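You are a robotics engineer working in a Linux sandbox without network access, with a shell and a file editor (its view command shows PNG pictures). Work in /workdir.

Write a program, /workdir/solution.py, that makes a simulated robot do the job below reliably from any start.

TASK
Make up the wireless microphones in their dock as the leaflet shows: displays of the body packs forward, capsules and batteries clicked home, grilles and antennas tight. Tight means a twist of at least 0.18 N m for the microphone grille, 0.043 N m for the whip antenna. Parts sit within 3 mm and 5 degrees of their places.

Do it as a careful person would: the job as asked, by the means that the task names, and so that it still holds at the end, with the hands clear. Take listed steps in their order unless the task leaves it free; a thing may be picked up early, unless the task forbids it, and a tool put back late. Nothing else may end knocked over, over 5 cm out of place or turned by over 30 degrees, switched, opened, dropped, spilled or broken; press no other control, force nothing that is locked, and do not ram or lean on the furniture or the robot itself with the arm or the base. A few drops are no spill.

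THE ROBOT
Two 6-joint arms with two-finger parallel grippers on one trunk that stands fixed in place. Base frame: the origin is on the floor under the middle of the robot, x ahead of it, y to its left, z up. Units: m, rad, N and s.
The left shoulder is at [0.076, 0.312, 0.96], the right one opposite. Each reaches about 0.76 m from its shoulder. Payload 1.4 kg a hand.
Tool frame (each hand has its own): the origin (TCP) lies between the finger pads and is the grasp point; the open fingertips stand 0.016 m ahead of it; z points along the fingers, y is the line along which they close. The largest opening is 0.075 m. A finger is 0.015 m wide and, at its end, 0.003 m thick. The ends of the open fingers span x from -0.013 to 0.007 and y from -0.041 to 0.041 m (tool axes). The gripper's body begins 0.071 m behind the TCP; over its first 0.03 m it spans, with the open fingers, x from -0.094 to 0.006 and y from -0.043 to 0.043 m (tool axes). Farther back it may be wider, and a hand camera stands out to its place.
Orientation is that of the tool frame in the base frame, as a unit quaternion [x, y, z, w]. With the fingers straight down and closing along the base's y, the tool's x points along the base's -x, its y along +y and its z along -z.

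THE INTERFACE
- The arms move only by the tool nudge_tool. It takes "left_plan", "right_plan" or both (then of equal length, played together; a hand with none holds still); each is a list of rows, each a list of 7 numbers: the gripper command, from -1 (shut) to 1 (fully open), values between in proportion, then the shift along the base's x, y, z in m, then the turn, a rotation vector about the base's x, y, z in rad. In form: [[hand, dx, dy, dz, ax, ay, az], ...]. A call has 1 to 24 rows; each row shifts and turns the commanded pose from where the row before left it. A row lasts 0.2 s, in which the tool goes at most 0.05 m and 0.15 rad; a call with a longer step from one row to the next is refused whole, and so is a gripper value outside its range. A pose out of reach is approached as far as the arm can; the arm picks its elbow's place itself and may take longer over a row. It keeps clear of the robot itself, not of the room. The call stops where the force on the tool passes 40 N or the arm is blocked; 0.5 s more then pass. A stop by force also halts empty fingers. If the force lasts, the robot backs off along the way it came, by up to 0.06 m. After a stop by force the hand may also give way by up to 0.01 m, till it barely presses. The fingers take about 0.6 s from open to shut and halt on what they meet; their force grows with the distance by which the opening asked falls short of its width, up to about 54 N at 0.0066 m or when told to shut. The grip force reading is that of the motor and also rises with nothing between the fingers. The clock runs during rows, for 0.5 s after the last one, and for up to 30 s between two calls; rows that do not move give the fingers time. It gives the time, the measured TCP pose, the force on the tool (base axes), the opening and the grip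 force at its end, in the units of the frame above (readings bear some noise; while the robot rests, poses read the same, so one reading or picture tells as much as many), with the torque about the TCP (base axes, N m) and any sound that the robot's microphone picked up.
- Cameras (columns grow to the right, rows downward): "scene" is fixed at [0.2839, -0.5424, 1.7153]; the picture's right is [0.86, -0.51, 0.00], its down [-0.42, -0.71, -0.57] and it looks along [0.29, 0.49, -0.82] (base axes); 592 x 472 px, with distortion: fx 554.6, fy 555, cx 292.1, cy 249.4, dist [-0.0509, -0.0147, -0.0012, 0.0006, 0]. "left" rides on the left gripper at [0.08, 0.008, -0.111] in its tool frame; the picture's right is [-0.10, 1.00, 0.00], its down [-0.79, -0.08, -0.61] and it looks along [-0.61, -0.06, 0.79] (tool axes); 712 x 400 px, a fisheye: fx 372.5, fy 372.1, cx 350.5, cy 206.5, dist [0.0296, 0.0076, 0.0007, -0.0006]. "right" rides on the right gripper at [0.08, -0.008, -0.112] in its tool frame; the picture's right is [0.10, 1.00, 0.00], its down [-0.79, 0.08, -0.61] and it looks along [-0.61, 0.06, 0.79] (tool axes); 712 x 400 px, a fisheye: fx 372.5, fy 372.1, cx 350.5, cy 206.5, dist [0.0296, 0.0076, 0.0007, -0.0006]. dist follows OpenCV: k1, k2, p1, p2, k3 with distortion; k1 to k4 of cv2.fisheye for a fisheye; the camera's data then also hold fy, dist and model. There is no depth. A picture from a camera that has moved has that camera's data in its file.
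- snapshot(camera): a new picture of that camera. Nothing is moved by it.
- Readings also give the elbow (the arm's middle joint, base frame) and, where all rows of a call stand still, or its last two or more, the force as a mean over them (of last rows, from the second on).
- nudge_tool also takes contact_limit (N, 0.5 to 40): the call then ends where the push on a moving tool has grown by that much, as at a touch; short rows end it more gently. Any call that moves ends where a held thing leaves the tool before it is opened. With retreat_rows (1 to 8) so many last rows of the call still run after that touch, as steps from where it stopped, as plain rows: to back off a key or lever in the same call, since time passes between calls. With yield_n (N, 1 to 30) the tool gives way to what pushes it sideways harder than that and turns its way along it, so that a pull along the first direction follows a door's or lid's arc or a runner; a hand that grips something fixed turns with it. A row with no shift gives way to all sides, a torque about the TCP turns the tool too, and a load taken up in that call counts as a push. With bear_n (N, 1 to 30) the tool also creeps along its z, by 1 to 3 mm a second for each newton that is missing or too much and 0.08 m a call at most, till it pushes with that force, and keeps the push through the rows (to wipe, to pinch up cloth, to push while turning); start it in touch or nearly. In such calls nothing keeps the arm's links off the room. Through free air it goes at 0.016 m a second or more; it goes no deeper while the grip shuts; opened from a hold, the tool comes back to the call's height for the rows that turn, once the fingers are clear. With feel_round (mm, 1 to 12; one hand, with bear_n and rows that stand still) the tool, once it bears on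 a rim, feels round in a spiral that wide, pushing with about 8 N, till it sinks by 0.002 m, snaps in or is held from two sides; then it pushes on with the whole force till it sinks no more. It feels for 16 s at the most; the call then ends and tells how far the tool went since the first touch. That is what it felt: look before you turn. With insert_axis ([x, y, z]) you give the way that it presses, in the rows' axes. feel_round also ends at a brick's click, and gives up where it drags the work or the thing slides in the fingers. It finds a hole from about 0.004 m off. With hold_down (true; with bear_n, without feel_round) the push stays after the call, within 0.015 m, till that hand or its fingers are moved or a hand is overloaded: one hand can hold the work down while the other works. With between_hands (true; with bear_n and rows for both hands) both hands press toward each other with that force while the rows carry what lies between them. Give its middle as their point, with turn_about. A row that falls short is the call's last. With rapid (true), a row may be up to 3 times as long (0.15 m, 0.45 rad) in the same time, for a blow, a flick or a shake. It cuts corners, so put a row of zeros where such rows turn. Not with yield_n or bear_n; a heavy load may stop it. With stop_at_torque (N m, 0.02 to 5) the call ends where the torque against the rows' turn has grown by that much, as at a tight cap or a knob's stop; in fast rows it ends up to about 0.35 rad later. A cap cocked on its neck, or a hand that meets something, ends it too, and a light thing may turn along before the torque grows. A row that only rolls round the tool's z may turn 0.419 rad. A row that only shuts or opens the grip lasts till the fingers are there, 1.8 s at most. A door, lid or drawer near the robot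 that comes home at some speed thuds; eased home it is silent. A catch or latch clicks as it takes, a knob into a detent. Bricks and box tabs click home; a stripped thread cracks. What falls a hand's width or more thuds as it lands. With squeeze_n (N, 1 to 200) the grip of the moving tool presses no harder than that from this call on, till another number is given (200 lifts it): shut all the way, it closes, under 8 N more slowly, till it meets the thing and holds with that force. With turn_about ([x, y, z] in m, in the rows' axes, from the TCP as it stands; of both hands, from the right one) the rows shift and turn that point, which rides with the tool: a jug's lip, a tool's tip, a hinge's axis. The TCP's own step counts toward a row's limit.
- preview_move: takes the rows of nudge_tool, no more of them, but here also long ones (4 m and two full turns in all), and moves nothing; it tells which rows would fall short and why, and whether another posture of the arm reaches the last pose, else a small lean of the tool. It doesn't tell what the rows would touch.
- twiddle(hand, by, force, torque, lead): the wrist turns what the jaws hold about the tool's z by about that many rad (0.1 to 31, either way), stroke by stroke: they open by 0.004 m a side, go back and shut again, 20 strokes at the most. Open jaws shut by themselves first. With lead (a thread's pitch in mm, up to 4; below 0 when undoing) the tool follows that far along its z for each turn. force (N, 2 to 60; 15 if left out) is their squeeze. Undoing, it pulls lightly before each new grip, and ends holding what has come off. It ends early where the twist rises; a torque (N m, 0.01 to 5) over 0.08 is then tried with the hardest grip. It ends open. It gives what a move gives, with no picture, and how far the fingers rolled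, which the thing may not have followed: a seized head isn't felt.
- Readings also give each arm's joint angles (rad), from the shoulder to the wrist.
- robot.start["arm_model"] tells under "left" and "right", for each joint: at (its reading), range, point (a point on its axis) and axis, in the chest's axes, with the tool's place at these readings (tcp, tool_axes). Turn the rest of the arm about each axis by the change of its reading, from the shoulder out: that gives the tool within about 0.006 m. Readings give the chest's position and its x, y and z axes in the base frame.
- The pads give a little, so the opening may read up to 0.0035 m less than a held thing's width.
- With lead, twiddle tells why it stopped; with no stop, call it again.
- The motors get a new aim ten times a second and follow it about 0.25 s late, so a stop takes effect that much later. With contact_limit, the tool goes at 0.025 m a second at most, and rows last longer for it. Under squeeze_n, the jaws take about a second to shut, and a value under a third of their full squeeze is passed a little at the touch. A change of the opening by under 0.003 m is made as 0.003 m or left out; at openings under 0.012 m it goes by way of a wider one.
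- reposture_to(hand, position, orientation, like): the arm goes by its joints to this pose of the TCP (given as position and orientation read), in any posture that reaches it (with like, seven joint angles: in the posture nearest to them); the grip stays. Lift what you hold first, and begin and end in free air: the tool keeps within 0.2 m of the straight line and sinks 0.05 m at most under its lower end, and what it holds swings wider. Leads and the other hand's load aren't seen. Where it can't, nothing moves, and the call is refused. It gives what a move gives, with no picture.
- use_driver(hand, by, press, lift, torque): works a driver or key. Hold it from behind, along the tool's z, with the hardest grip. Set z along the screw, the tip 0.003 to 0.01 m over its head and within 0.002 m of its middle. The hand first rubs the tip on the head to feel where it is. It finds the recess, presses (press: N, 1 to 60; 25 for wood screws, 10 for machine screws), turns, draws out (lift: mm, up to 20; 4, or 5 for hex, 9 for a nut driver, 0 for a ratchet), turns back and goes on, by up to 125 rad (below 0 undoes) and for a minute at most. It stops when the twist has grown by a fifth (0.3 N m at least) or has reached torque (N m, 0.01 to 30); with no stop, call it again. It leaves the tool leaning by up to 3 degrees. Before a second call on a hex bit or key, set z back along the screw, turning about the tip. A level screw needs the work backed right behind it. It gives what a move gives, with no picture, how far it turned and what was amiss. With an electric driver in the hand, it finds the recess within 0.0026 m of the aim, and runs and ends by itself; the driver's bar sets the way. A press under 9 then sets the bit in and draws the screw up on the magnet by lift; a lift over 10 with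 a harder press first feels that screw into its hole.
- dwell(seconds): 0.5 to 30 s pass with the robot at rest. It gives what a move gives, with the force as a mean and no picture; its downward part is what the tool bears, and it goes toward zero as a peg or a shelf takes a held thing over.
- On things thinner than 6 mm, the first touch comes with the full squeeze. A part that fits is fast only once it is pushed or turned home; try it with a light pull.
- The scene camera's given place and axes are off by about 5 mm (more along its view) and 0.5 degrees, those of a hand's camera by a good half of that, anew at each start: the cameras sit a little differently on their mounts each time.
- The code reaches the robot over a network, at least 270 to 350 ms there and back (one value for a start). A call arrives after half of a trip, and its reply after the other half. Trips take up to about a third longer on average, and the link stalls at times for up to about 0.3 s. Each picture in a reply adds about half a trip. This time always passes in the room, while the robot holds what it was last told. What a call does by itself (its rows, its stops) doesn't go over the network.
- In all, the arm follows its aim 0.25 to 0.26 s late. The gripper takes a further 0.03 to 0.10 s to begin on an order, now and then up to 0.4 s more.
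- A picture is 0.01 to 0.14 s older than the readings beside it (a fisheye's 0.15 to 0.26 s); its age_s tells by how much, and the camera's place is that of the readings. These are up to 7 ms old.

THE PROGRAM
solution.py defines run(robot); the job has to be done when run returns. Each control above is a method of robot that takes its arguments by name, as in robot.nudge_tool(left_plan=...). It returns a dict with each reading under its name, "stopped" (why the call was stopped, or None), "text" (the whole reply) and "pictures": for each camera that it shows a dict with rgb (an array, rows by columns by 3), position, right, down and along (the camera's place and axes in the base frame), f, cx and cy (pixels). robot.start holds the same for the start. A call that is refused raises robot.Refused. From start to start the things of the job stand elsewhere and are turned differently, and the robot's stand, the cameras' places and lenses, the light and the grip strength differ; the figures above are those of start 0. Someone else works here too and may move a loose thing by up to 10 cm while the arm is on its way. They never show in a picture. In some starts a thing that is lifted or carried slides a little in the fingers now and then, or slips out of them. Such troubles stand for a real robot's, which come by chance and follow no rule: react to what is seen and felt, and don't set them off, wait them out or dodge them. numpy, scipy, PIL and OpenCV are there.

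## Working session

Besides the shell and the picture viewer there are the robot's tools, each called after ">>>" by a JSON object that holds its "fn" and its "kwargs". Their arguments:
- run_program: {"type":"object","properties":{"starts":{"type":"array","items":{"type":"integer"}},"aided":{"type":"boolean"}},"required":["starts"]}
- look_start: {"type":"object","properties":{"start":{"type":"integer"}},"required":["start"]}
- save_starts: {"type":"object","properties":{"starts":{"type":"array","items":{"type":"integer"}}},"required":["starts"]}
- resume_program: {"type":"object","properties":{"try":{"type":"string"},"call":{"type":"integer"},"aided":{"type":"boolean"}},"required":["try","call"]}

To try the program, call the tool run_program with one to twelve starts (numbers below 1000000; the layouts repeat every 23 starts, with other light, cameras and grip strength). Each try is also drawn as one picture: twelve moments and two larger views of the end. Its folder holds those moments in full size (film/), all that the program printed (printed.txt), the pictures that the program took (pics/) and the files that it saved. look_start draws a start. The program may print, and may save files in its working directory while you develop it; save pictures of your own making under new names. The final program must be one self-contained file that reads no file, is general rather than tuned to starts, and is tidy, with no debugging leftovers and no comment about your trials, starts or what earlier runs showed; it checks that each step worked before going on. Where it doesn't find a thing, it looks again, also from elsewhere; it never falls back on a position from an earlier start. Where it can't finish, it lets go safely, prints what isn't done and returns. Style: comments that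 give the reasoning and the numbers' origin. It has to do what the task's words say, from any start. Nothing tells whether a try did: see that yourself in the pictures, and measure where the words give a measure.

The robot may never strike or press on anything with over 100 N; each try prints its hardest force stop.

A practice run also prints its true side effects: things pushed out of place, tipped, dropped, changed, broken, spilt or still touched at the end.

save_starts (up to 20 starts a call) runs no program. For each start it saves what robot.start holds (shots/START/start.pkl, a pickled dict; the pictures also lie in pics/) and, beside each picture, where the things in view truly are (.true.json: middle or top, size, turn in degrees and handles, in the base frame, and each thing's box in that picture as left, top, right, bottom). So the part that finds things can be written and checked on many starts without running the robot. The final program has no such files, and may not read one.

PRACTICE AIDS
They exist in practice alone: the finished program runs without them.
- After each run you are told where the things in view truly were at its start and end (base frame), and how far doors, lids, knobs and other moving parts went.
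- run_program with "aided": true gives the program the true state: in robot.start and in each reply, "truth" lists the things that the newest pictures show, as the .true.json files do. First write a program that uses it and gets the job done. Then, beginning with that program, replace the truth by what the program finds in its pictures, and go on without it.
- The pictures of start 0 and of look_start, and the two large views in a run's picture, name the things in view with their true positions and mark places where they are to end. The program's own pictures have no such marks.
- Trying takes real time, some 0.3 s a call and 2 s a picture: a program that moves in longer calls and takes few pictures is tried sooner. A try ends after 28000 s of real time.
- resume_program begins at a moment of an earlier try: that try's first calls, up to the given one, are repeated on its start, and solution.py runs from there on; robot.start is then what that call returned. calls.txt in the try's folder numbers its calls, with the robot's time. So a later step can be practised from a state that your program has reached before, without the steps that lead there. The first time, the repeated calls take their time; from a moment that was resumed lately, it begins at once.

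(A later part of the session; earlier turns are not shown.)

```bash
cd /workdir && sed -n 3,4p runs/046_start83/calls.txt | cut -c1-300; grep -n "class Estimate" -A48 src/c_vision.py | grep -v '^\d*-$' | cut -c1-130 | sed -n 1,52p; cat > dev/t32.py <<'E'
# lag model with and without a Cartesian drift of the aim, on moves with open jaws
from t24 import *
np.set_printoptions(precision=1)
def data(run):
    d=sorted(glob.glob(f'runs/{run}*'))[-1]; start,log=read_log(d); out={s:[] for s in BASE}
    aim={s:T_of(start,s) for s in BASE}; lean={s:np.zeros(6) for s in BASE}; qq={s:joints_for(s,aim[s]) for s in BASE}
    for n,name,kw,r,look in log:
        if name!='nudge_tool': continue
        s='left' if 'left_plan' in kw else 'right'; rows=np.array(kw[s+'_plan']); ref=joints_for(s,aim[s])
        for row in rows:
            aim[s]=moved(aim[s],row[1:]); c=joints_for(s,aim[s]); flip=(abs(c-ref)>.005)&(np.sign(c-ref)!=lean[s])
            lean[s]=np.where(flip,np.sign(c-ref),lean[s]); ref=np.where((c-ref)*lean[s]>0,c,ref)
        T=T_of(r,s); a=q_of(r,s); J=jacobian(s,a); w=np.array([10]*3+[2]*3)**2.
        q=a+np.linalg.solve(J.T@(J*w[:,None])+np.eye(6)/4,J.T@(w*gap(T,tool_at(s,a))))
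        if r['stopped'] or 'short by' in r['text']: aim[s]=T; out[s].append(None)
        elif rows[-1,0]>-1 and np.abs(rows[:,1:]).max()>0 and len(rows)<24: out[s].append((q,lean[s],aim[s],np.linalg.norm(q-qq[s]),n))
        qq[s]=q
    return out
def test(D,s,rate):
    lag=Lag(s); e=lag.estimate; dr=e.add(spread_of(2,.3)*(rate>0)+1e-9); off=np.zeros(6); res=[]; last=0
    for x in D:
        if x is None: e.loosen(dr,spread_of(4,.6)*(rate>0)); continue
        q,lean,aim,trav,n=x; aim=moved(aim,-off); m=gap(aim,tool_at(s,q+lag.at(q,lean)))
        if np.linalg.norm(m[:3])>.018 or np.linalg.norm(m[3:])>.07: continue
        res.append(np.r_[trav,m*1e3]); e.fade(lag.passing,np.exp(-.1-trav/.3),lag.PASSING); e.loosen(dr,rate*spread_of(.3,.05)*np.sqrt(.1+trav))
        H=lag.rates(q,lean); H[:,dr]=np.linalg.pinv(jacobian(s,q),.005); e.observe(H,joints_for(s,aim)-q,lag.SCATTER); off+=e.x[dr]; e.x[dr]=0
    return np.array(res),off,e.x[:24].reshape(4,6)
for run in sys.argv[1:]:
    D=data(run)
    for s in D:
        for rate in (0,.3,1,3):
            r,off,x=test(D[s],s,rate); big=r[:,0]>.3
            print(run,s,rate,len(r),'big %.1f mm %.1f mrad, small %.1f mm %.1f mrad'%tuple(np.sqrt((r[k][:,c]**2).sum(1).mean()) for k in (big,~big) for c in (slice(1,4),slice(4,7))),off*1e3)
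E
export OPENBLAS_NUM_THREADS=1 PYTHONPATH=$PYTHONPATH:dev; python3 dev/t32.py 046_start83 046_start79 | sed -E 's/ +/ /g'
```

```text
3 8.1 s nudge_tool
4 8.5 s preview_move
177:class Estimate:
178-    def __init__(self):
179-        self.x, self.cov = np.zeros(0), np.zeros((0, 0))
180-
181-    def add(self, spread, mean=0.0):
182-        slot = slice(len(self.x), len(self.x) + len(spread))
183-        self.x, self.cov = np.pad(self.x, (0, len(spread))), np.pad(self.cov, (0, len(spread)))
184-        self.reset(slot, spread, mean)
185-        return slot
186-
187-    def reset(self, slot, spread, mean=0.0):
188-        self.cov[slot], self.cov[:, slot], self.x[slot] = 0, 0, mean
189-        self.loosen(slot, spread)
190-
191-    def loosen(self, slot, spread):
192-        self.cov[slot, slot] += np.diag(np.square(spread)) if np.ndim(spread) == 1 else spread @ spread.T
193-
194-    def fade(self, slot, keep, spread):
195-        """Let a passing error die away and a new one of that spread take its place."""
196-        self.x[slot] *= keep
197-        self.cov[slot] *= keep
198-        self.cov[:, slot] *= keep
199-        self.loosen(slot, np.asarray(spread) * np.sqrt(1 - keep ** 2))
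200-
201-    def observe(self, H, value, noise):
202-        gain = np.linalg.solve(H @ self.cov @ H.T + np.diag(np.square(noise)), H @ self.cov).T
203-        self.x = self.x + gain @ (value - H @ self.x)
204-        self.cov = self.cov - gain @ H @ self.cov
205-
206-
207-def spread_of(shift_mm, turn_deg):
208-    return np.r_[np.broadcast_to(shift_mm, 3) * MM, np.broadcast_to(turn_deg, 3) * DEG]
209-
210-
211-class Frame:
212-    """A pose in a parent frame (None: the room). Its error is counted in the parent's axes."""
213-
214-    def __init__(self, estimate, parent, local, spread, shape=None):
215-        self.estimate, self.shape = estimate, shape
216-        self.slot = estimate.add(spread)
217-        self.put(parent, local, spread)
218-
219-    def put(self, parent, local, spread, pivot=None):
220-        self.parent, self.origin = parent, local
221-        self.estimate.reset(self.slot, np.zeros(6))
222-        self.loosen(spread, pivot)
223-
224-    def hang_on(self, parent, spread):
225-        """Change the parent and stay in place."""
046_start83 left 0 26 big 3.2 mm 9.7 mrad, small 3.2 mm 8.9 mrad [-0. 0. -0. -0. -0. -0.]
046_start83 left 0.3 26 big 3.4 mm 9.9 mrad, small 3.1 mm 8.8 mrad [ 0.1 1.1 -0.7 1.9 -0.3 1.9]
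046_start83 left 1 26 big 3.6 mm 9.5 mrad, small 3.0 mm 8.5 mrad [ 0.5 0.3 -0.1 3.1 -0.1 1.4]
046_start83 left 3 26 big 3.9 mm 9.3 mrad, small 3.1 mm 8.7 mrad [0.6 0.3 0.6 4.1 0.9 0.9]
046_start83 right 0 59 big 3.3 mm 7.0 mrad, small 2.5 mm 6.2 mrad [ 0. 0. -0. -0. 0. 0.]
046_start83 right 0.3 59 big 2.9 mm 7.3 mrad, small 2.6 mm 5.8 mrad [ 1.2 -6. -0.7 3.6 -4.5 -0.6]
046_start83 right 1 59 big 2.9 mm 7.1 mrad, small 2.7 mm 6.0 mrad [ 0.9 -6.4 -0.5 3.5 -6.7 -4.1]
046_start83 right 3 59 big 3.0 mm 7.2 mrad, small 2.6 mm 6.0 mrad [ 0.6 -6.4 -0.8 5.2 -8.3 -8.4]
046_start79 left 0 92 big 2.7 mm 7.9 mrad, small 2.0 mm 5.8 mrad [-0. -0. -0. -0. 0. 0.]
046_start79 left 0.3 92 big 2.4 mm 7.7 mrad, small 1.9 mm 5.7 mrad [-2. -0.7 3.9 0.2 6.4 -2.3]
046_start79 left 1 92 big 2.3 mm 7.8 mrad, small 1.9 mm 5.7 mrad [-1.6 0. 6.3 1.1 4.5 -1.2]
046_start79 left 3 92 big 2.3 mm 8.1 mrad, small 1.9 mm 5.9 mrad [-0.8 0.8 6.5 1.2 2.3 -1.7]
046_start79 right 0 18 big 2.9 mm 9.0 mrad, small 1.8 mm 3.1 mrad [ 0. 0. -0. -0. 0. -0.]
046_start79 right 0.3 18 big 3.0 mm 9.0 mrad, small 1.4 mm 4.0 mrad [-0.4 1. -0.4 -1.9 0.1 -0.1]
046_start79 right 1 18 big 2.9 mm 9.6 mrad, small 1.6 mm 4.0 mrad [-0.9 0.7 -0.9 -1. 0.6 -1.6]
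046_start79 right 3 18 big 2.9 mm 10.6 mrad, small 1.9 mm 5.7 mrad [-1.1 0.6 -1.2 -0.1 0.3 -4.5]grep: warning: stray \ before d
```

```bash
cd /workdir && cp -r src dev/src_ctx10 && cat dev/ed.py && cat > /tmp/e1.py <<'E'
import sys; sys.path.insert(0,'dev')
from ed import *
import re
def sub(f,a,b):
    s=open(f).read(); assert s.count(a)==1,(f,a[:60],s.count(a)); open(f,'w').write(s.replace(a,b))
def cut(f,a,b,new):
    s=open(f).read(); i=s.index(a); j=s.index(b,i) if b else len(s); open(f,'w').write(s[:i]+new+s[j:])
D,S,P,K,H,J=('src/%s.py'%n for n in 'd_arm e_sight f_plan g_skills h_fitting i_job'.split())
# aim drift
sub(D,"""        self.passing, self.weight = self.estimate.add(self.PASSING), add([0])
""","""        self.passing, self.weight = self.estimate.add(self.PASSING), add([0])
        self.drift = self.estimate.add(spread_of(2, 0.3))
""")
cut(D,"    def learn(self","    def carry(",'''    def learn(self, q, lean, lag, travelled):
        """The robot's aim slowly drifts from the sum of all rows, which looks like lag too. Gives the new drift."""
        H = self.rates(q, lean)
        H[:, self.drift], self.estimate.x[self.drift] = np.linalg.pinv(jacobian(self.side, q), 0.005), 0
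        self.estimate.fade(self.passing, np.exp(-0.1 - travelled / 0.3), self.PASSING)
        self.estimate.loosen(self.drift, spread_of(0.15, 0.025) * np.sqrt(0.1 + travelled))
        self.estimate.observe(H, lag, self.SCATTER)
        return self.estimate.x[self.drift]

''')
sub(D,"""        self.aim, self.aim_unsure = tool_at(self.side, self.command), True
""","""        self.aim, self.aim_unsure = tool_at(self.side, self.command), True
        self.lag.estimate.reset(self.lag.drift, spread_of(2, 0.3))
""")
sub(D,"""            self.lag.learn(self.q, self.lean, self.command - self.q, np.linalg.norm(self.q - start))
""","""            drift = self.lag.learn(self.q, self.lean, self.command - self.q, np.linalg.norm(self.q - start))
            self.aim = moved(self.aim, -drift)
            self.command = self.command - np.linalg.pinv(jacobian(self.side, self.command), 0.005) @ drift
""")
cut(D,"    def play_rows(","            except self.robot.Refused",'''    def play_rows(self, rows, **options):
        """The robot cuts short a row that would take it too near itself, and the rows after it then go astray.
        So longer moves are previewed, and any shortfall ends a move."""
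        for first in range(0, len(rows), 24):
            name, last = self.side + '_plan', first + 24
            try:
                warning = self.robot.preview_move(**{name: rows[first:last]})['text'] if len(rows) > 3 else ''
                if '(row 1:' in warning and first == 0:
                    last = 3  # it is too near already, and has to get away
                elif 'short by' in warning:
                    self.take_back(rows[first:])
                    self.reserve += 5 * MM
                    raise Trouble('the %s arm would come too near the robot itself' % self.side)
                reply = self.robot.nudge_tool(**{name: rows[first:last]}, **options)
''')
sub(D,"if reply['stopped'] or 'short by' in reply['text']:","if reply['stopped'] or 'short by' in warning + reply['text']:")
# finder
sub(S,'''    @property
    def middle(self):''','''    @property
    def root(self):
        """The loose thing that carries this one."""
        return self if self.loose or not isinstance(self.parent, Thing) else self.parent.root

    @property
    def middle(self):''')
cut(S,"        # Edges only polish a pose.","        if (doubted or self.lost)",'''        for thing in {t.root for t in things if t.root.loose}:
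            length, share = np.array([seen[t] for t in things if t.root is thing]).T
            if length @ (0.4 - share) > 3:
                thing.grain = np.inf
        # Edges only polish a pose. Colours tell where a thing has gone, or which way round it lies, so they
        # are asked again when its edges fit poorly or it shows far larger than before, but not at a grazing angle.
        doubted = [t for t in things if t.loose and seen[t][0] > 5 and steep(view, t)
                   and (seen[t][1] < 0.6 or view.grain(t.middle) < 0.85 * t.grain)]
''')
sub(S,'''class Thing(Frame):''','''def steep(view, thing):
    return angle_between(view.eye - thing.middle, UP) < 68 * DEG


class Thing(Frame):''')
sub(S,"self.grain = np.inf  # of the last picture in which its colours were matched","self.grain = np.inf  # of the last picture in which its colours were matched; inf while its pose is in doubt")
cut(S,"            # A part of a long thing would fit","        for large in (True","""            if rating.shown > 0.5 and (rating.bare > 0.5 or (rating.shown > 0.85 and seen[thing][1] < 0.4)):
                doubted.remove(thing)
                self.forget(thing)
            # A part of a long thing would fit as well farther along it.
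            elif rating.shown < (0.85 if thing.shape is DOCK or (thing.shape in LARGE and seen[thing][1] > 0.6) else 0.5):
                doubted.remove(thing)
                canvas.paint(thing.shape, thing.T)
""")
sub(S,"thing.grain = view.grain(thing.middle) if whole else np.inf","thing.grain = view.grain(thing.middle) if whole and steep(view, thing) else np.inf")
# skills
sub(K,"def look_down_at(self, point, turn=0):","def look_down_at(self, point, turn=0, away=0.22):")
sub(K,"np.abs(distance - 0.22)","np.abs(distance - away)")
sub(K,"self.look_down_at(thing.middle, turn)","self.look_down_at(thing.middle, turn, 0.19 + thing.shape.radius)")
sub(K,'''    def lose(self, thing):''','''    def clear_up(self, thing, grain=CLEAR_GRAIN):
        """Inspect a loose thing whose pose is in doubt, or known only from coarser pictures. Gives whether it was."""
        unsure = thing.loose and thing.grain > grain
        for _ in range(3 * int(unsure)):
            self.inspect(thing)
            if thing.grain < np.inf:
                break
        thing.grain = min(thing.grain, grain)
        return unsure

    def expect(self, arm, thing):
        """Look at a thing that the hand is making for; someone may have moved it, or what it sits on."""
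        was = thing.T
        missed = not self.sees(arm, thing) and (thing.loose or thing.root.grain == np.inf)
        if missed or np.linalg.norm(gap(thing.T, was) / spread_of(25, 25)) > 1:
            thing.root.grain = np.inf
            raise Trouble('the %s is not where it was thought to be' % thing.name)

    def lose(self, thing):''')
cut(K,"            was = thing.T\n            if (not self.sees","            T = thing.T @ grasp @ shift(0, 0, -back)","            self.expect(arm, thing)\n")
cut(K,'''        """A thing has fallen''',"    def confirm",'''        """A part has fallen, with all that is on it. The dock can only have been moved, and keeps its parts."""
        if thing.shape is DOCK:
            return self.world.forget(thing)
        for rider in [t for t in self.world.things if t is thing or t.rides_on(thing)]:
            rider.hang_on(None, RESTING)
            rider.seat, rider.fell = None, True
            self.world.forget(rider)

''')
sub(S,"""        self.things.remove(thing)
        self.lost.append(thing)
""","""        if thing in self.things:
            self.things.remove(thing)
            self.lost.append(thing)
""")
sub(K,"seated, T = not thing.loose, arm.T","below, T = None if thing.loose else thing.parent, arm.T")
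sub(K,"""        if seated:
            arm.lag.carry(0.6 + self.creep(arm, lambda height: shift(0, 0, height) @ T, start.lift, 5))
""","""        if below and not self.creep(arm, lambda height: shift(0, 0, height) @ T, start.lift, 4):
            arm.follow([arm.joints(T)], free=False)
            thing.hang_on(below, IN_HAND)
            self.let_go(arm, start.gap)
            raise Trouble('the %s is stuck' % thing.name)
""")
sub(K,"in turn. Gives the last push.","in turn. Gives whether it got there.")
sub(K,"""-most, most)
        return force
""","""-most, most)
        return left < 4 * MM
""")
sub(K,"""        if arm.width < arm.load_width - 5 * MM:
""","""        if self.slipped(arm):
""")
sub(K,'''    def check_load(self, arm):''','''    def slipped(self, arm):
        return arm.width < arm.load_width - 5 * MM

    def check_load(self, arm):''')
sub(K,"""        for _ in range(12):
            arm = next(""","""        for _ in range(12):
            self.clear_up(seat.base.root)
            arm = next(""")
cut(K,"            if thing.grain > (CLEAR_GRAIN if legs","                continue\n            if not legs","            if self.clear_up(thing, CLEAR_GRAIN if legs else CLEAR_GRAIN / 2):\n")
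sub(K,"raise Trouble('the %s is not there' % self.below.name)","raise Trouble('the %s is not there' % self.below.shape.name)")
# insertion
cut(H,"                if aside < 2.5 * MM and height","            self.withdraw(arm, shift(0, 0, fit.entry + HOVER",'''                # That a part has gone down a deep seat says more than pictures of a strained hand do.
                if aside < (7 if deep else 2.5) * MM and height < fit.release:
                    return
            if seat.miss(thing)[1] < fit.entry - 0.01 and not self.creep(arm, tool, fit.entry, 3):
                raise Trouble('the %s is stuck' % seat.name)
''')
sub(H,"self.creep(arm, tool, bottom, 3 * (fit.entry - fit.landing > 0.01))","self.creep(arm, tool, bottom, 3 * deep)")
sub(H,"""        thing, fit = arm.load, seat.fit

""","""        thing, fit = arm.load, seat.fit
        deep = fit.entry - fit.landing > 0.01

""")
sub(H,"""        self.sees(arm, thing)
        top =""","""        self.expect(arm, thing)
        top =""")
sub(H,"""            raise Trouble('the %s is not where it was thought to be' % seat.below.name)""","""            seat.base.root.grain = np.inf
            raise Trouble('the %s is not where it was thought to be' % seat.base.name)""")
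cut(H,"class Strokes:",None,'''class Strokes:
    """A hand that stands round an upright part and turns it clockwise, a swing at a time."""

    def __init__(self, hands, thing):
        swings = [widest_swing(hands.world, arm, thing) for arm in hands.world.arms]
        a = np.argmin([swing[0] for swing in swings])
        if swings[a][0] == NO:
            raise Trouble('no hand can turn the %s' % thing.name)
        arm, (_, g, self.low, self.high, self.door) = hands.world.arms[a], swings[a]
        self.hands, self.arm, self.thing, self.heading = hands, arm, thing, self.door
        self.grasp, self.width = TURNING[thing.shape].T[g], TURNING[thing.shape].width[g]
        print('   strokes', arm.side, 'tilt %.0f' % (TILTS[g % len(TILTS)] / DEG), 'cost %.1f' % swings[a][0], np.array(swings[a][2:]) / DEG)  # DEV
        hands.park(arm.partner)
        hands.approach(arm, thing, rot_z(self.door) @ self.grasp, self.width, SWING_GAP)
        # A look from each end of the swing teaches the estimate this arm's errors there.
        for end in (self.low, self.high):
            self.axis = thing.T
            self.swing_to(end)
            hands.expect(arm, thing)
        self.axis, self.give = thing.T, np.zeros(6)
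        self.middle = place(self.axis, (0, 0, self.grasp[2, 3]))
        # The friction of shoulder and elbow swamps the twist, except where the swing hardly moves them.
        headings = np.linspace(self.low, max(self.low, self.high - 35 * DEG), 14)
        q = arm.joints(self.axis @ rot_z(headings + np.array([[-DEG], [DEG]])) @ self.grasp)
        self.gauge = headings[np.abs(q[1] - q[0])[:, 1:3].sum(1).argmin()]

    def leant(self, share):
        """How the part has given way under this share of the force on it."""
        return shift(self.middle) @ small_move(share * self.give) @ shift(-self.middle) if share else np.eye(4)

    def swing_to(self, heading, share=0, **options):
        headings = np.linspace(self.heading, heading, int(abs(heading - self.heading) / (6 * DEG)) + 2)[1:]
        self.heading = heading
        self.arm.follow(self.arm.joints(self.leant(share) @ self.axis @ rot_z(headings) @ self.grasp), **options)

    def bear(self, force, shares):
        """Take up these shares of a force in turn, going along with the part as it gives way."""
        T = self.axis @ rot_z(self.heading) @ self.grasp
        self.arm.follow([self.arm.joints(self.leant(share) @ T) for share in shares], free=False,
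                        push=[(share * force, place(self.leant(share), self.middle)) for share in shares])

    def lean_on(self, force):
        """A microphone gives way by 4 degrees in its socket; how far the hand goes along is read off."""
        self.give[3:] = 4 * DEG * unit(np.cross(UP, force))
        self.bear(force, (0.3, 0.6, 1))
        aside = self.give[:3] + (self.arm.T - self.arm.tool(self.arm.goal))[:3, 3] * [1, 1, 0]
        self.give[:3] = unit(aside) * min(np.linalg.norm(aside), 0.018)
        return {'share': 1, 'push': (force, self.middle + self.give[:3])}

    def stroke(self, squeeze, gauged=True, force=None):
        """Gives the twist that the arm reads on the way. The squeeze limits it: the pads slip first.

        With a `force`, the hand leans on the part meanwhile.
        """
        arm, twist = self.arm, None
        self.swing_to(self.high)
        self.hands.grip(arm, self.thing, self.width, squeeze)
        leaning_on = {} if force is None else self.lean_on(force)
        if gauged:
            self.swing_to(self.gauge, speed=0.8, free=False, rest=2, **leaning_on)
            twist = (arm.torque + np.cross(arm.T[:3, 3] - place(arm.T @ inverse(self.grasp), (0, 0, self.grasp[2, 3])), arm.force))[2]
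        if self.heading > self.low:
            self.swing_to(self.low, speed=0.8, free=False, rest=1, **leaning_on)
        print('   stroke sq %.0f' % squeeze, force, 'twist %.2f end %.2f' % (twist or 0, arm.torque[2]), 'give', self.give[:2] * 1e3, 'miss', gap(arm.T, arm.tool(arm.goal)) * 1e3, tr(self.hands.world, self.thing, self.thing.parent, self.thing.parent.parent))  # DEV
        if leaning_on:
            self.bear(force, (0.6, 0.3, 0))
        arm.open_to(self.width + SWING_GAP)
        self.thing.seat.turned += self.high - self.low
        return twist

    def leave(self):
        self.swing_to(self.door)
        self.hands.back_off(self.arm)
''')
cut(P,"HOLDING = ",None,'''

def widest_swing(world, arm, thing):
    """The best (cost, grasp, lowest heading, highest heading, heading to come and go by). Wide swings need few strokes."""
    grasps = TURNING[thing.shape]
    tools = thing.T @ rot_z(np.arange(0, 2 * np.pi - 1e-6, SWING_STEP))[:, None] @ grasps.T
    q = arm.joints(np.array([tools, tools @ shift(0, 0, -BACK_OFF)]))
    cost = np.where((tools[..., 2, 2] < 0.2) & (tools[..., 2, 0] < 0.1), strain(q) + grasps.cost, NO)
    where = np.nonzero(np.isfinite(cost))
    for part in (tuple(w[k:k + 200] for w in where) for k in range(0, len(where[0]), 200)):
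        room = world.room(arm, q[part], grasps.width[0] + SWING_GAP, partner=(arm.partner.home, WIDEST))
        cost[part] += np.where(room > 2.5 * MM, 2 * np.exp(-np.abs(room) / (5 * MM)), NO)
    at, away = cost
    best, worst, entry = (NO,), at, away
    for steps in range(1, 21):
        worst, entry = np.maximum(worst, np.roll(at, -steps, 0)), np.minimum(entry, np.roll(away, -steps, 0))
        total = worst + 0.3 * entry + 30 / steps
        k, g = np.unravel_index(total.argmin(), total.shape)
        if steps >= 5 and total[k, g] < best[0]:
            door = np.roll(away[:, g], -k)[:steps + 1].argmin()
            best = (total[k, g], g, *((k + np.array([0, steps, door])) * SWING_STEP))
    return best
''')
cut(J,"RUN_DOWN =","ATTEMPTS",'''THREAD = 3 * TURN
# The squeezes for running a part down and for tightening it, and the twist that has to be read: what the task
# asks for, and as much again as such a reading is unsure.
SCREWS = {GRILLE: (10, FULL_SQUEEZE, 0.18 + 0.08), ANTENNA: (6, 30, 0.043 + 0.04)}
''')
cut(J,"    def lone_strokes","    def complete(",'''    def screw(self, seat):
        """Run a part down its thread lightly, then turn it hard till two strokes have read the twist that it needs.

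        Its pocket holds a pack, but a handle spins freely in its socket. Leant on at the grille, it binds there
        with ten times the force. The hand leans along the dock and bears down, so that this neither tips nor slides.
        """
        light, firm, wanted = SCREWS[seat.shape]
        strokes = Strokes(self, seat.part)
        while seat.turned + 2 * (strokes.high - strokes.low) < 0.85 * THREAD:
            strokes.stroke(light, gauged=False)
        friction = np.clip(np.mean([strokes.stroke(light) for _ in range(2)]), 0.02, 0.1)
        tight, start = 0, seat.turned
        while tight < 2 and seat.turned < start + 2.5 * TURN:
            newtons = 7 if seat.turned < 1.25 * THREAD else 9
            force = newtons * (self.dock.part.T[:3, 0] - 1.15 * UP) if seat.shape is GRILLE else None
            tight += strokes.stroke(firm, force=force) - friction > wanted and seat.turned > THREAD
        strokes.leave()
        seat.part.origin = shift(0, 0, -seat.miss(seat.part)[1]) @ seat.part.origin
        seat.part.loosen(spread_of((0, 0, 1), 0))
        self.confirm(strokes.arm, seat.part)
        if tight < 2:
            raise Trouble('the %s did not come tight' % seat.name)

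''')
cut(J,"        elif seat.shape is GRILLE:","        elif not seat.sits()","""        elif seat.shape in SCREWS:
            self.screw(seat)
""")
sub(J,"""        if seat.part is None:
            seat.clicked""","""        self.clear_up(seat.base.root)
        if seat.part is None:
            seat.clicked""")
sub(J,"""        self.insert(arm, seat, spin)
""","""        try:
            self.insert(arm, seat, spin)
        except Trouble:
            # A part that is stuck in its seat, or has slipped into it, is best left there and looked at.
            aside, above, _ = seat.miss(thing)
            if arm.load and aside < 7 * MM and above < seat.fit.entry + (0.015 if self.slipped(arm) else -0.008):
                self.relax(arm)
                self.leave_in(arm, seat, spin, height)
            raise
""")
sub(K,"""        self.unload(arm)
        arm.open_to(arm.width + spare + 1.5 * MM)
""","""        self.unload(arm)
        arm.open_to(arm.load_width + spare + 1.5 * MM)
""")
E
python3 /tmp/e1.py && python3 dev/lint.py; cat dev/dry.py dev/dryall.sh
```

```text
def edit(p,*pairs):
    p=p if p.startswith('/') else '/workdir/'+p
    s=open(p).read()
    for a,b in pairs:
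        assert s.count(a)==1,(s.count(a),a)
        s=s.replace(a,b)
    open(p,'w').write(s)
def between(p,a,b,new):
    p=p if p.startswith('/') else '/workdir/'+p
    s=open(p).read(); i=s.index(a); j=s.index(b,i) if b else len(s)
    open(p,'w').write(s[:i]+new+s[j:])
# kinematic dry run of the whole job from a surveyed state: python3 dev/dry.py [-v] [-fP] layouts...
import os; os.environ['OPENBLAS_NUM_THREADS']='1'
from fnd import *
import traceback
STARTS={n%23:n for n in (23,24,25,26,27,28,30,31,32,33,34,50,52,58,59,60,61,62,64,65,66,67,68,40)}
class DryRobot:
    class Refused(Exception): pass
    def __init__(s,start): s.start,s.n,s.t,s.truth,s.looks=start,0,0.,None,0
def surveyed(L):
    """A job whose world is the replayed survey of layout L."""
    p=f'/workdir/dev/cache/{L}.pkl'
    if not os.path.exists(p):
        if L==17: w=World(Fake(17)); w.bare=pickle.load(open('/workdir/dev/cache/16.pkl','rb'))[3]
        else: w=replay(STARTS[L])
        things_from_truth(w,w.robot.truth) if w.lost else None
        for t in w.all(ANTENNA): t.parent or t.rest_on(w.all(HOLDER)[0],inverse(w.all(HOLDER)[0].T)@t.T,RESTING)
        st=dict(w.robot.start); st.pop('truth',None)
        pickle.dump((st,w.estimate.x,w.estimate.cov,w.bare,[(t.name,t.T,t.parent is not None) for t in w.things],[(a.base.T,) for a in w.arms]),open(p,'wb'))
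    st,x,cov,bare,things,_=pickle.load(open(p,'rb')); job=Job(DryRobot(st)); w=job.world; w.bare=bare
    n=next(i for i in range(len(x)) if i==np.r_[np.arange(len(x))[w.arms[1].play]].max())+1
    w.estimate.x[:n]=x[:n]
    for name,T,on in sorted(things,key=lambda t:t[2]):
        t=next(t for t in w.lost if t.name==name); w.lost.remove(t); w.things.append(t); t.grain=0
        H=w.all(HOLDER)[0] if on else None
        t.rest_on(H,inverse(H.T)@T if on else T,RESTING)
    for a in w.arms: a.set_read(tool_at(a.side,a.home)); a.q=a.goal=a.command=a.home; a.aim=a.read
    w.all(DOCK)[0].seat=job.dock; job.dock.done=True
    return job,w
def seat_it(w,seat,thing):
    thing.seat=seat; thing.rest_on(seat.below.part,seat.home,seat.fit.play); seat.done=True
S=type('S',(),dict(w=None,p=0,rng=None,log=[],hidden={},v=False))
def note(*a,**k):
    s=' '.join(map(str,a))
    if S.v: print(s) if not s.startswith(('   stroke sq','   hop','   set in','   lowered','   seen','   creep','   result','CHECK')) else 0
    elif not s.startswith((' ','==','CHECK')) and s not in S.log: S.log.append(s)
def d_look(w,arm=None):
    w.robot.t+=1.5; w.robot.n+=1; w.robot.looks+=1
    view=w.view=View(arm.lens if arm else w.robot.start['pictures']['scene'],(arm.camera if arm else w.scene).T)
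    for t,T in list(S.hidden.items()):
        if view.shows(view.project(T[:3,3])) and arm:
            del S.hidden[t]
            if t in w.lost: w.lost.remove(t); w.things.append(t)
            t.rest_on(None,T,RESTING)
    return {t:(50,.9) for t in w.things if w.in_view(view,t)}
def d_play(a,rows,**o): a.robot.t+=.2*len(rows)+.9*(len(rows)//24+1); a.robot.n+=len(rows)//24+1
def put(a,q): a.q=a.goal=np.array(q); a.read=tool_at(a.side,a.q)
def d_follow(a,path,speed=1.,push=None,free=True,rest=0):
    P=np.vstack([a.q,path]); d_play(a,a.rows(path,speed,push)); w=S.w
    if free:
        fine=np.vstack([np.linspace(p,q,int(abs(q-p).max()/.03)+2) for p,q in zip(P,P[1:])])
        r=np.concatenate([w.room(a,fine[k:k+100],a.width) for k in range(0,len(fine),100)])
        if r.min()<min(-.002,r[0]-.001): 
            q=fine[r.argmin()][None]; who=max([None]+w.things,key=lambda t:w.room(a,q,a.width,instead={t:None})[0])
            note('HIT %s %.0f at %d/%d in %s'%(who and who.name,r.min()*1e3,r.argmin(),len(r),'<'.join('%s'%f.name for f in traceback.extract_stack()[-2:-6:-1])))
    put(a,path[-1])
    if a.load and len(P)>1 and abs(P[-1]-P[0]).max()>.3 and S.rng.random()<S.p and not a.load.seat:
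        t=a.load; c=w.places(t); T=c[S.rng.integers(len(c))]; S.hidden[t]=T; a.width=0; note('(slip %s)'%t.name)
    elif free and S.rng.random()<S.p/30: note('(held back)'); raise Trouble('injected')
def d_trim(a,change): d_play(a,[0,0]); put(a,a.q+change)
def d_open(a,width): a.grip=float(np.clip(2*width/WIDEST-1,-1,1)); a.width=min(width,WIDEST); d_play(a,[0]*3); a.torque=np.zeros(3); a.partner.torque=np.zeros(3)
def d_shut(a,sq): a.grip=-1.; a.width=a.width if a.load else 0; d_play(a,[0]*6)
def d_grip(h,a,t,width,sq):
    a.shut(sq); a.width=width-.002; a.torque=np.array([0,0,.05+.1*(sq>20)]); a.partner.torque=np.array([0,0,-.2-.01*sq])
def d_press(h,a,tool,point): a.robot.t+=15; put(a,a.joints(tool)); return True
def stub():
    G['print']=note; G['checkpoint']=lambda *a:0
    World.look=d_look; Arm.follow,Arm.trim,Arm.open_to,Arm.shut,Arm.play_rows=d_follow,d_trim,d_open,d_shut,d_play
    Hands.grip=d_grip; Fitter.press=d_press
if __name__=='__main__':
    stub(); S.v='-v' in sys.argv; S.p=next((float(a[2:]) for a in sys.argv if a.startswith('-f')),0)
    first=next((int(a[2:]) for a in sys.argv if a.startswith('-s')),0)
    for L in (int(a) for a in sys.argv[1:] if a[0]!='-'):
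        job,w=surveyed(L); S.w,S.log,S.hidden,S.rng=w,[],{},np.random.default_rng(L+int(S.p*1000)); t0=time.process_time()
        for seat in job.seats[1:first]: seat_it(w,seat,min(job.loose(seat),key=lambda t:np.linalg.norm(t.middle-seat.at(0)[:3,3])))
        try: job.work()
        except Exception: S.log.append('CRASH '+traceback.format_exc()[-700:])
        print('L%d cpu %.0f t %.0f looks %d:'%(L,time.process_time()-t0,w.robot.t,w.robot.looks),' | '.join(S.log),flush=True)
#!/bin/sh
cd /workdir; O=""; L=""; for a in "$@"; do case $a in -*) O="$O $a";; *) L="$L $a";; esac; done; L=${L:-$(seq 0 22)}
echo $L | tr ' ' '\n' | xargs -P2 -I{} python3 dev/dry.py $O {} 2>&1 | grep -v "^   register\|^[0-9]" | cut -c1-${W:-500} | sort -V
```

```bash
cd /workdir && sed -i 's/a.torque=np.array(\[0,0,.05+.1\*(sq>20)\]); a.partner.torque=np.array(\[0,0,-.2-.01\*sq\])/a.torque=np.array([0,0,.05+.4*(sq>20)])/' dev/dry.py && sed -i 's/; _learn(self, q, lean, lag, travelled)/; return _learn(self, q, lean, lag, travelled)/' dev/dbg.py && dev/build.sh dev/full.py && (W=600 dev/dryall.sh > /tmp/dry1.txt 2>&1; cat /tmp/dry1.txt)
```

```text
Still running in the background as job /tmp/bash_jobs.1000/a0d6f02ecf1e (pid 3560).
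```

```bash
cat /tmp/dry1.txt | sed 's/no grasp brings a/NOGRASP/g; s/ to its place//g'
```

```text
L0 cpu 98 t 2502 looks 241: HIT beige pack -13 at 12/26 in withdraw<back_off<let_go<leave_in | CH4 antenna: NOGRASP antenna
L1 cpu 66 t 2057 looks 211: 
L2 cpu 54 t 1794 looks 199: CH1 red ring: NOGRASP red ring | not done: CH1 red ring | not done: CH1 grille
L3 cpu 80 t 2190 looks 230: CH2 capsule: NOGRASP capsule
L4 cpu 51 t 1114 looks 136: CH3 black pack: NOGRASP black pack | CH4 beige pack: NOGRASP beige pack | not done: CH3 black pack | not done: CH4 beige pack | not done: CH3 antenna | not done: CH4 antenna | not done: CH3 battery | not done: CH4 battery
L5 cpu 49 t 2102 looks 219: 
L6 cpu 92 t 2972 looks 276: CH2 grille: a pose is out of reach of the left arm | not done: CH2 grille
L7 cpu 62 t 2157 looks 212: 
L8 cpu 60 t 2364 looks 220: 
L9 cpu 65 t 2841 looks 264: CH2 grille: a pose is out of reach of the left arm | not done: CH2 grille
L10 cpu 56 t 2091 looks 210: CH3 black pack: NOGRASP black pack
L11 cpu 86 t 2003 looks 211: CH4 battery: NOGRASP battery | not done: CH4 battery
L12 cpu 72 t 2245 looks 222: 
L13 cpu 55 t 2132 looks 209: 
L14 cpu 74 t 2783 looks 268: CH2 grille: a pose is out of reach of the right arm | not done: CH2 grille
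L15 cpu 141 t 1614 looks 194: CH2 blue ring: NOGRASP blue ring | CH2 capsule: NOGRASP capsule | not done: CH2 blue ring | not done: CH2 capsule | not done: CH2 grille
L16 cpu 86 t 2235 looks 220: 
L17 cpu 68 t 2227 looks 233: 
L18 cpu 50 t 1969 looks 201: 
L19 cpu 68 t 2140 looks 207: 
L20 cpu 119 t 1653 looks 180: CH2 capsule: NOGRASP capsule | CH4 battery: NOGRASP battery | not done: CH2 capsule | not done: CH2 grille | not done: CH4 battery
L21 cpu 78 t 2039 looks 214: 
L22 cpu 52 t 1954 looks 192: 
```

```bash
cd /workdir && cat > /tmp/e2.py <<'E'
import sys; sys.path.insert(0,'dev')
from ed import *
P,H,J='src/f_plan.py','src/h_fitting.py','src/i_job.py'
edit(P,('''def widest_swing(world, arm, thing):
    """The best (cost, grasp, lowest heading, highest heading, heading to come and go by). Wide swings need few strokes."""''',
'''def widest_swing(world, arm, thing, leant):
    """The best (cost, grasp, lowest heading, highest heading, heading to come and go by). Wide swings need few strokes.

    The hand has to be able to go along when the part gives way by `leant`.
    """'''),
("    where = np.nonzero(np.isfinite(cost))\n    for part in (tuple","    cost[0, joint_room(arm.joints(leant @ tools)) < 0.03] = NO\n    where = np.nonzero(np.isfinite(cost))\n    for part in (tuple"))
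edit(H,('''    """A hand that stands round an upright part and turns it clockwise, a swing at a time."""

    def __init__(self, hands, thing):
        swings = [widest_swing(hands.world, arm, thing) for arm in hands.world.arms]
''','''    """A hand that stands round an upright part and turns it clockwise, a swing at a time. It may lean on it `along` a direction."""
    LEAN, GIVE = 4 * DEG, 18 * MM  # how far a microphone gives way in its socket, and the hand at most

    def __init__(self, hands, thing, along):
        self.middle, self.give = thing.middle, np.r_[self.GIVE * along, self.LEAN * np.cross(UP, along)]
        swings = [widest_swing(hands.world, arm, thing, self.leant(1)) for arm in hands.world.arms]
'''),
("self.axis, self.give = thing.T, np.zeros(6)","self.axis, self.give[:3] = thing.T, 0.008 * along"),
("shift(-self.middle) if share else np.eye(4)","shift(-self.middle)"),
('''        """A microphone gives way by 4 degrees in its socket; how far the hand goes along is read off."""
        self.give[3:] = 4 * DEG * unit(np.cross(UP, force))
''','''        """Take up a force and read off how far the hand goes along. Gives the options for swinging under it."""
'''),("min(np.linalg.norm(aside), 0.018)","min(np.linalg.norm(aside), self.GIVE)"))
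edit(J,("        strokes = Strokes(self, seat.part)\n","        along = self.dock.part.T[:3, 0] * (seat.shape is GRILLE)\n        strokes = Strokes(self, seat.part, along)\n"),
("newtons * (self.dock.part.T[:3, 0] - 1.15 * UP) if seat.shape is GRILLE else None","newtons * (along - 1.15 * UP) if along.any() else None"))
E
python3 /tmp/e2.py; python3 dev/lint.py; dev/dryall.sh -s7 6 9 14 1; dev/build.sh dev/full.py
```

```text
L1 cpu 44 t 1657 looks 140: 
L6 cpu 55 t 1709 looks 141: 
L9 cpu 48 t 1671 looks 134: 
L14 cpu 50 t 1713 looks 143: 
```

>>> {"fn": "run_program", "kwargs": {"starts": [97,99,104,106], "aided": true}}

```text
start 97: the program ran to its end; ended at 3032 s after 1775 calls; force stops 0; side effects: none; picture: runs/047_start97/film.png
truly, at the start (base frame, m): charging dock middle [0.577, -0.155, 0.765], turned -88.0 degrees; microphone handle middle [0.49, 0.101, 0.758], turned -96.0 degrees; red channel ring middle [0.476, 0.031, 0.748], turned -40.0 degrees; microphone handle middle [0.53, 0.208, 0.758], turned -125.0 degrees; blue channel ring middle [0.479, -0.063, 0.748], turned 160.0 degrees; black body pack middle [0.392, -0.173, 0.786], turned 104.0 degrees; beige body pack middle [0.417, -0.297, 0.786], turned 96.0 degrees; microphone capsule middle [0.476, -0.161, 0.752], turned -42.0 degrees; microphone grille middle [0.476, -0.227, 0.77], turned -88.0 degrees; microphone capsule middle [0.63, 0.056, 0.752], turned -65.0 degrees; microphone grille middle [0.693, -0.547, 0.77], turned 6.0 degrees; whip antenna middle [0.48, -0.376, 0.788], turned -90.0 degrees; slim battery middle [0.54, -0.502, 0.773], turned -127.0 degrees; whip antenna middle [0.48, -0.416, 0.788], turned -90.0 degrees; slim battery middle [0.405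, -0.406, 0.749], turned 46.0 degrees; parts holder middle [0.48, -0.438, 0.75], turned -90.0 degrees
truly, at the end (base frame, m): charging dock middle [0.577, -0.158, 0.765], turned -88.0 degrees; microphone handle middle [0.58, -0.036, 0.834], turned 178.0 degrees; red channel ring middle [0.58, -0.035, 0.893], turned -124.0 degrees; microphone handle middle [0.583, -0.112, 0.834], turned 165.0 degrees; blue channel ring middle [0.582, -0.112, 0.893], turned 83.0 degrees; black body pack middle [0.588, -0.188, 0.796], turned -88.0 degrees; beige body pack middle [0.591, -0.27, 0.796], turned -88.0 degrees; microphone grille middle [0.58, -0.036, 0.927], turned -115.0 degrees; microphone grille middle [0.583, -0.112, 0.927], turned -43.0 degrees; whip antenna middle [0.587, -0.21, 0.876], turned -48.0 degrees; slim battery middle [0.589, -0.261, 0.818], turned -88.0 degrees; whip antenna middle [0.59, -0.292, 0.876], turned -54.0 degrees; slim battery middle [0.586, -0.179, 0.817], turned 92.0 degrees; parts holder middle [0.481, -0.438, 0.75], turned -90.0 degrees
t=3032 calls=1775 looks=309 undone=[]

start 99: the program ran to its end; ended at 3437 s after 1891 calls; force stops 0; side effects: none; picture: runs/047_start99/film.png
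truly, at the start (base frame, m): charging dock middle [0.627, -0.04, 0.765], turned 87.0 degrees; microphone handle middle [0.558, 0.201, 0.758], turned -88.0 degrees; red channel ring middle [0.371, 0.216, 0.748], turned 151.0 degrees; microphone handle middle [0.521, 0.294, 0.758], turned -94.0 degrees; blue channel ring middle [0.405, 0.149, 0.748], turned 81.0 degrees; black body pack middle [0.531, -0.407, 0.786], turned 73.0 degrees; beige body pack middle [0.356, -0.378, 0.786], turned 125.0 degrees; microphone capsule middle [0.357, -0.028, 0.752], turned -31.0 degrees; microphone grille middle [0.461, -0.199, 0.77], turned -8.0 degrees; microphone capsule middle [0.416, -0.116, 0.752], turned -9.0 degrees; microphone grille middle [0.665, -0.455, 0.77], turned 77.0 degrees; whip antenna middle [0.43, -0.276, 0.788], turned -90.0 degrees; slim battery middle [0.483, -0.287, 0.773], turned -59.0 degrees; whip antenna middle [0.43, -0.316, 0.788], turned -90.0 degrees; slim battery middle [0.616, -0.28, 0.749], turned -12.0 degrees; parts holder middle [0.43, -0.338, 0.75], turned -90.0 degrees
truly, at the end (base frame, m): charging dock middle [0.625, -0.038, 0.765], turned 85.0 degrees; microphone handle middle [0.607, -0.159, 0.834], turned -57.0 degrees; red channel ring middle [0.607, -0.159, 0.893], turned -165.0 degrees; microphone handle middle [0.613, -0.084, 0.834], turned 143.0 degrees; blue channel ring middle [0.613, -0.085, 0.893], turned -43.0 degrees; black body pack middle [0.617, -0.007, 0.796], turned 84.0 degrees; beige body pack middle [0.623, 0.074, 0.796], turned 84.0 degrees; microphone grille middle [0.607, -0.159, 0.927], turned 56.0 degrees; microphone grille middle [0.613, -0.084, 0.927], turned -70.0 degrees; whip antenna middle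 [0.621, 0.014, 0.876], turned -46.0 degrees; slim battery middle [0.618, -0.016, 0.818], turned -96.0 degrees; whip antenna middle [0.628, 0.096, 0.876], turned -37.0 degrees; slim battery middle [0.625, 0.065, 0.818], turned 84.0 degrees; parts holder middle [0.43, -0.338, 0.75], turned -90.0 degrees
t=3437 calls=1891 looks=335 undone=[]

start 104: the program ran to its end; ended at 3189 s after 1919 calls; force stops 0; side effects: none; picture: runs/047_start104/film.png
truly, at the start (base frame, m): charging dock middle [0.63, -0.16, 0.765], turned 98.0 degrees; microphone handle middle [0.501, 0.048, 0.758], turned -84.0 degrees; red channel ring middle [0.35, 0.028, 0.748], turned 6.0 degrees; microphone handle middle [0.611, 0.157, 0.758], turned -127.0 degrees; blue channel ring middle [0.512, -0.195, 0.748], turned -105.0 degrees; black body pack middle [0.363, -0.173, 0.786], turned -177.0 degrees; beige body pack middle [0.623, -0.527, 0.786], turned -8.0 degrees; microphone capsule middle [0.421, -0.079, 0.752], turned 159.0 degrees; microphone grille middle [0.573, -0.428, 0.77], turned -156.0 degrees; microphone capsule middle [0.511, -0.285, 0.752], turned 147.0 degrees; microphone grille middle [0.493, -0.061, 0.77], turned 108.0 degrees; whip antenna middle [0.437, -0.36, 0.788], turned -85.0 degrees; slim battery middle [0.37, -0.372, 0.749], turned 168.0 degrees; whip antenna middle [0.44, -0.4, 0.788], turned -85.0 degrees; slim battery middle [0.528, -0.587, 0.749], turned 48.0 degrees; parts holder middle [0.442, -0.422, 0.75], turned -85.0 degrees
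truly, at the end (base frame, m): charging dock middle [0.629, -0.157, 0.765], turned 98.0 degrees; microphone handle middle [0.638, -0.279, 0.834], turned -115.0 degrees; red channel ring middle [0.638, -0.279, 0.893], turned -76.0 degrees; microphone handle middle [0.628, -0.204, 0.834], turned -57.0 degrees; blue channel ring middle [0.627, -0.204, 0.893], turned -65.0 degrees; black body pack middle [0.615, -0.128, 0.796], turned 97.0 degrees; beige body pack middle [0.604, -0.048, 0.796], turned 98.0 degrees; microphone grille middle [0.638, -0.279, 0.927], turned 146.0 degrees; microphone grille middle [0.628, -0.204, 0.927], turned 108.0 degrees; whip antenna middle [0.614, -0.106, 0.876], turned -25.0 degrees; slim battery middle [0.618, -0.137, 0.818], turned 97.0 degrees; whip antenna middle [0.603, -0.026, 0.876], turned -48.0 degrees; slim battery middle [0.608, -0.056, 0.818], turned 98.0 degrees; parts holder middle [0.442, -0.421, 0.75], turned -86.0 degrees
t=3189 calls=1919 looks=312 undone=[]

start 106: the program ran to its end; ended at 2719 s after 1586 calls; force stops 0; side effects: none; picture: runs/047_start106/film.png
truly, at the start (base frame, m): charging dock middle [0.56, 0.016, 0.765], turned 62.0 degrees; microphone handle middle [0.426, 0.248, 0.758], turned -93.0 degrees; red channel ring middle [0.297, 0.22, 0.748], turned -141.0 degrees; microphone handle middle [0.403, 0.364, 0.758], turned -84.0 degrees; blue channel ring middle [0.391, 0.146, 0.748], turned -19.0 degrees; black body pack middle [0.403, -0.454, 0.786], turned 79.0 degrees; beige body pack middle [0.632, -0.329, 0.786], turned 17.0 degrees; microphone capsule middle [0.382, 0.043, 0.752], turned 66.0 degrees; microphone grille middle [0.306, -0.27, 0.77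], turned 2.0 degrees; microphone capsule middle [0.499, -0.2, 0.752], turned 117.0 degrees; microphone grille middle [0.306, -0.342, 0.77], turned -69.0 degrees; whip antenna middle [0.386, -0.198, 0.788], turned -88.0 degrees; slim battery middle [0.362, -0.035, 0.749], turned 174.0 degrees; whip antenna middle [0.387, -0.238, 0.788], turned -88.0 degrees; slim battery middle [0.593, -0.244, 0.749], turned -13.0 degrees; parts holder middle [0.388, -0.26, 0.75], turned -88.0 degrees
truly, at the end (base frame, m): charging dock middle [0.56, 0.018, 0.765], turned 62.0 degrees; microphone handle middle [0.496, -0.086, 0.834], turned 140.0 degrees; microphone handle middle [0.532, -0.019, 0.834], turned 116.0 degrees; blue channel ring middle [0.532, -0.019, 0.893], turned -172.0 degrees; black body pack middle [0.566, 0.049, 0.796], turned 61.0 degrees; beige body pack middle [0.605, 0.121, 0.796], turned 62.0 degrees; microphone grille middle [0.496, -0.086, 0.927], turned -69.0 degrees; microphone grille middle [0.532, -0.019, 0.927], turned -167.0 degrees; whip antenna middle [0.579, 0.068, 0.876], turned -40.0 degrees; slim battery middle [0.563, 0.041, 0.818], turned 61.0 degrees; whip antenna middle [0.617, 0.139, 0.876], turned -29.0 degrees; slim battery middle [0.602, 0.112, 0.817], turned 62.0 degrees; parts holder middle [0.388, -0.26, 0.75], turned -88.0 degrees
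t=2719 calls=1586 looks=256 undone=[]
```

```bash
cd /workdir && cp solution.py dev/solution_047.py && cp -r src dev/src_047; python3 dev/log.py 047_start97 047_start99 047_start104 047_start106 | cut -c1-330; cat > dev/t33.py <<'E'
# python3 dev/t33.py RUN.. : firm strokes: force, twist read, and true turn of the part against its base
import sys,glob,re
for run in sys.argv[1:]:
  for d in sorted(glob.glob(f'/workdir/runs/{run}*')):
    out=d[-8:]; last=None
    for l in open(d+'/dbg.txt'):
        if l.startswith('   strokes'): out+='\n  '+' '.join(l.split()[1:4:2])+':'; last=None
        m=re.match(r'   stroke sq (\d+) (.*?) twist (\S+) end (\S+)',l)
        if not m: continue
        y=re.findall(r' y(-?\d+) t',l); rel=(int(y[0])-int(y[1])) if len(y)==3 else None
        step='?' if rel is None or last is None else (last-rel+20)%360-20; last=rel
        if float(m[3]) or int(m[1])>20: out+=' %s%.0f/%s'%('' if int(m[1])>20 else 'l',100*float(m[3]),step)
    print(out)
E
python3 dev/t33.py 047
```

```text
047_start97  thedo@0 1hand@73 2hand@173 1redr@276 2blue@331 1caps@391 2caps@658 1gril@781
  #0[754] CH1 grille did not come tight; 1gril@1253 2gril@1358 3blac@1745 4beig@1857 3ante@1982 4ante@2300 3batt@2665 4batt@2838
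047_start99  thedo@0 1hand@70
  #0[85] left arm did not get where it was sent; 1hand@159 #0[103] 1hand@186 2hand@223 1redr@307 2blue@378 1caps@449 2caps@527 1gril@603 2gril@970
  #1[626] right arm would come too near robot itself {uld meet the other arm}; 2gril@1028 3blac@1498 4beig@1609 3ante@1747
  #2[1052] fingers did not get round antenna; 3ante@1785 4ante@2178 3batt@2555
  #3[1465] battery is not where it was thought to be; 3batt@2578 #3[1475] 3batt@2611 #3[1484] 3batt@2643 #3[1493] 3batt@2674 #3[1502] 3batt@2706 #3[1522] 4batt@2762 #3[1531] 4batt@2793 #3[1540] 4batt@2825 #3[1549] 4batt@2855 #3[1558] 4batt@2886 3batt@3185
047_start104  thedo@0 1hand@75 2hand@182
  #0[373] CH2 handle did not go in; 2hand@521
  #1[389] no clear way for left arm; 2hand@546 1redr@586 2blue@704 1caps@764
  #2[572] capsule is not where it was thought to be; 1caps@797 2caps@927 1gril@1018 2gril@1490 3blac@1864 4beig@1941 3ante@2049 4ante@2466 3batt@2835 4batt@2945
047_start106  thedo@0 1hand@71 2hand@129 1redr@188
  #0[136] red ring is not where it was thought to be; 1redr@217 2blue@313
  #1[217] blue ring is not where it was thought to be; 2blue@333 1caps@398 2caps@490 1gril@567 2gril@952 3blac@1365 4beig@1471 3ante@1594 4ante@1975 3batt@2304 4batt@2486
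start104
  right 55: l9/74 l3/81 5/97 2/90 8/101 75/49 19/0 23/1 32/0 61/1
  right 40: l6/60 l4/80 4/97 9/94 6/90 9/74 50/2 51/15
  left 75: l3/90 l7/90 10/66 20/0 15/-1
  left 65: l4/91 l6/90 6/103 28/46 21/0
start106
  right 30: l4/63 l7/83 8/104 5/106 8/96 6/80 78/9 43/3
  right 40: l6/54 l3/68 5/102 9/102 10/106 7/98 45/20 59/3
  left 50: l3/91 l6/89 5/80 25/0 26/0
  left 50: l5/92 l6/92 3/96 18/31 20/0
_start97
  right 55: l7/80 l4/76 14/105 7/101 11/93 23/4 4/4 13/2 11/0 17/0 15/1
  right 55: l4/? l6/0 45/10 45/2
  right 45: l8/57 l7/60 6/90 8/90 9/86 8/83 62/44 49/1
  right 40: l3/98 l2/101 14/57 18/0
  right 30: l7/100 l6/99 11/56 26/0 33/0
_start99
  right 55: l2/87 l7/91 9/105 12/98 41/6 68/11
  left 90: l6/67 l6/75 4/94 1/92 3/89 3/94 23/53 61/14 51/3
  left 65: l4/93 l4/97 5/97 24/32 24/0
  left 55: l12/101 l8/100 7/61 35/0 35/0
```

```bash
cd /workdir && python3 -c "
import cv2
im=cv2.imread('runs/047_start99/film.png'); print(im.shape); h=im.shape[0]; cv2.imwrite('view/b.png',cv2.resize(im[int(h*.6):],None,fx=.6,fy=.6,interpolation=cv2.INTER_AREA))"
```

```text
(1000, 1280, 3)
```

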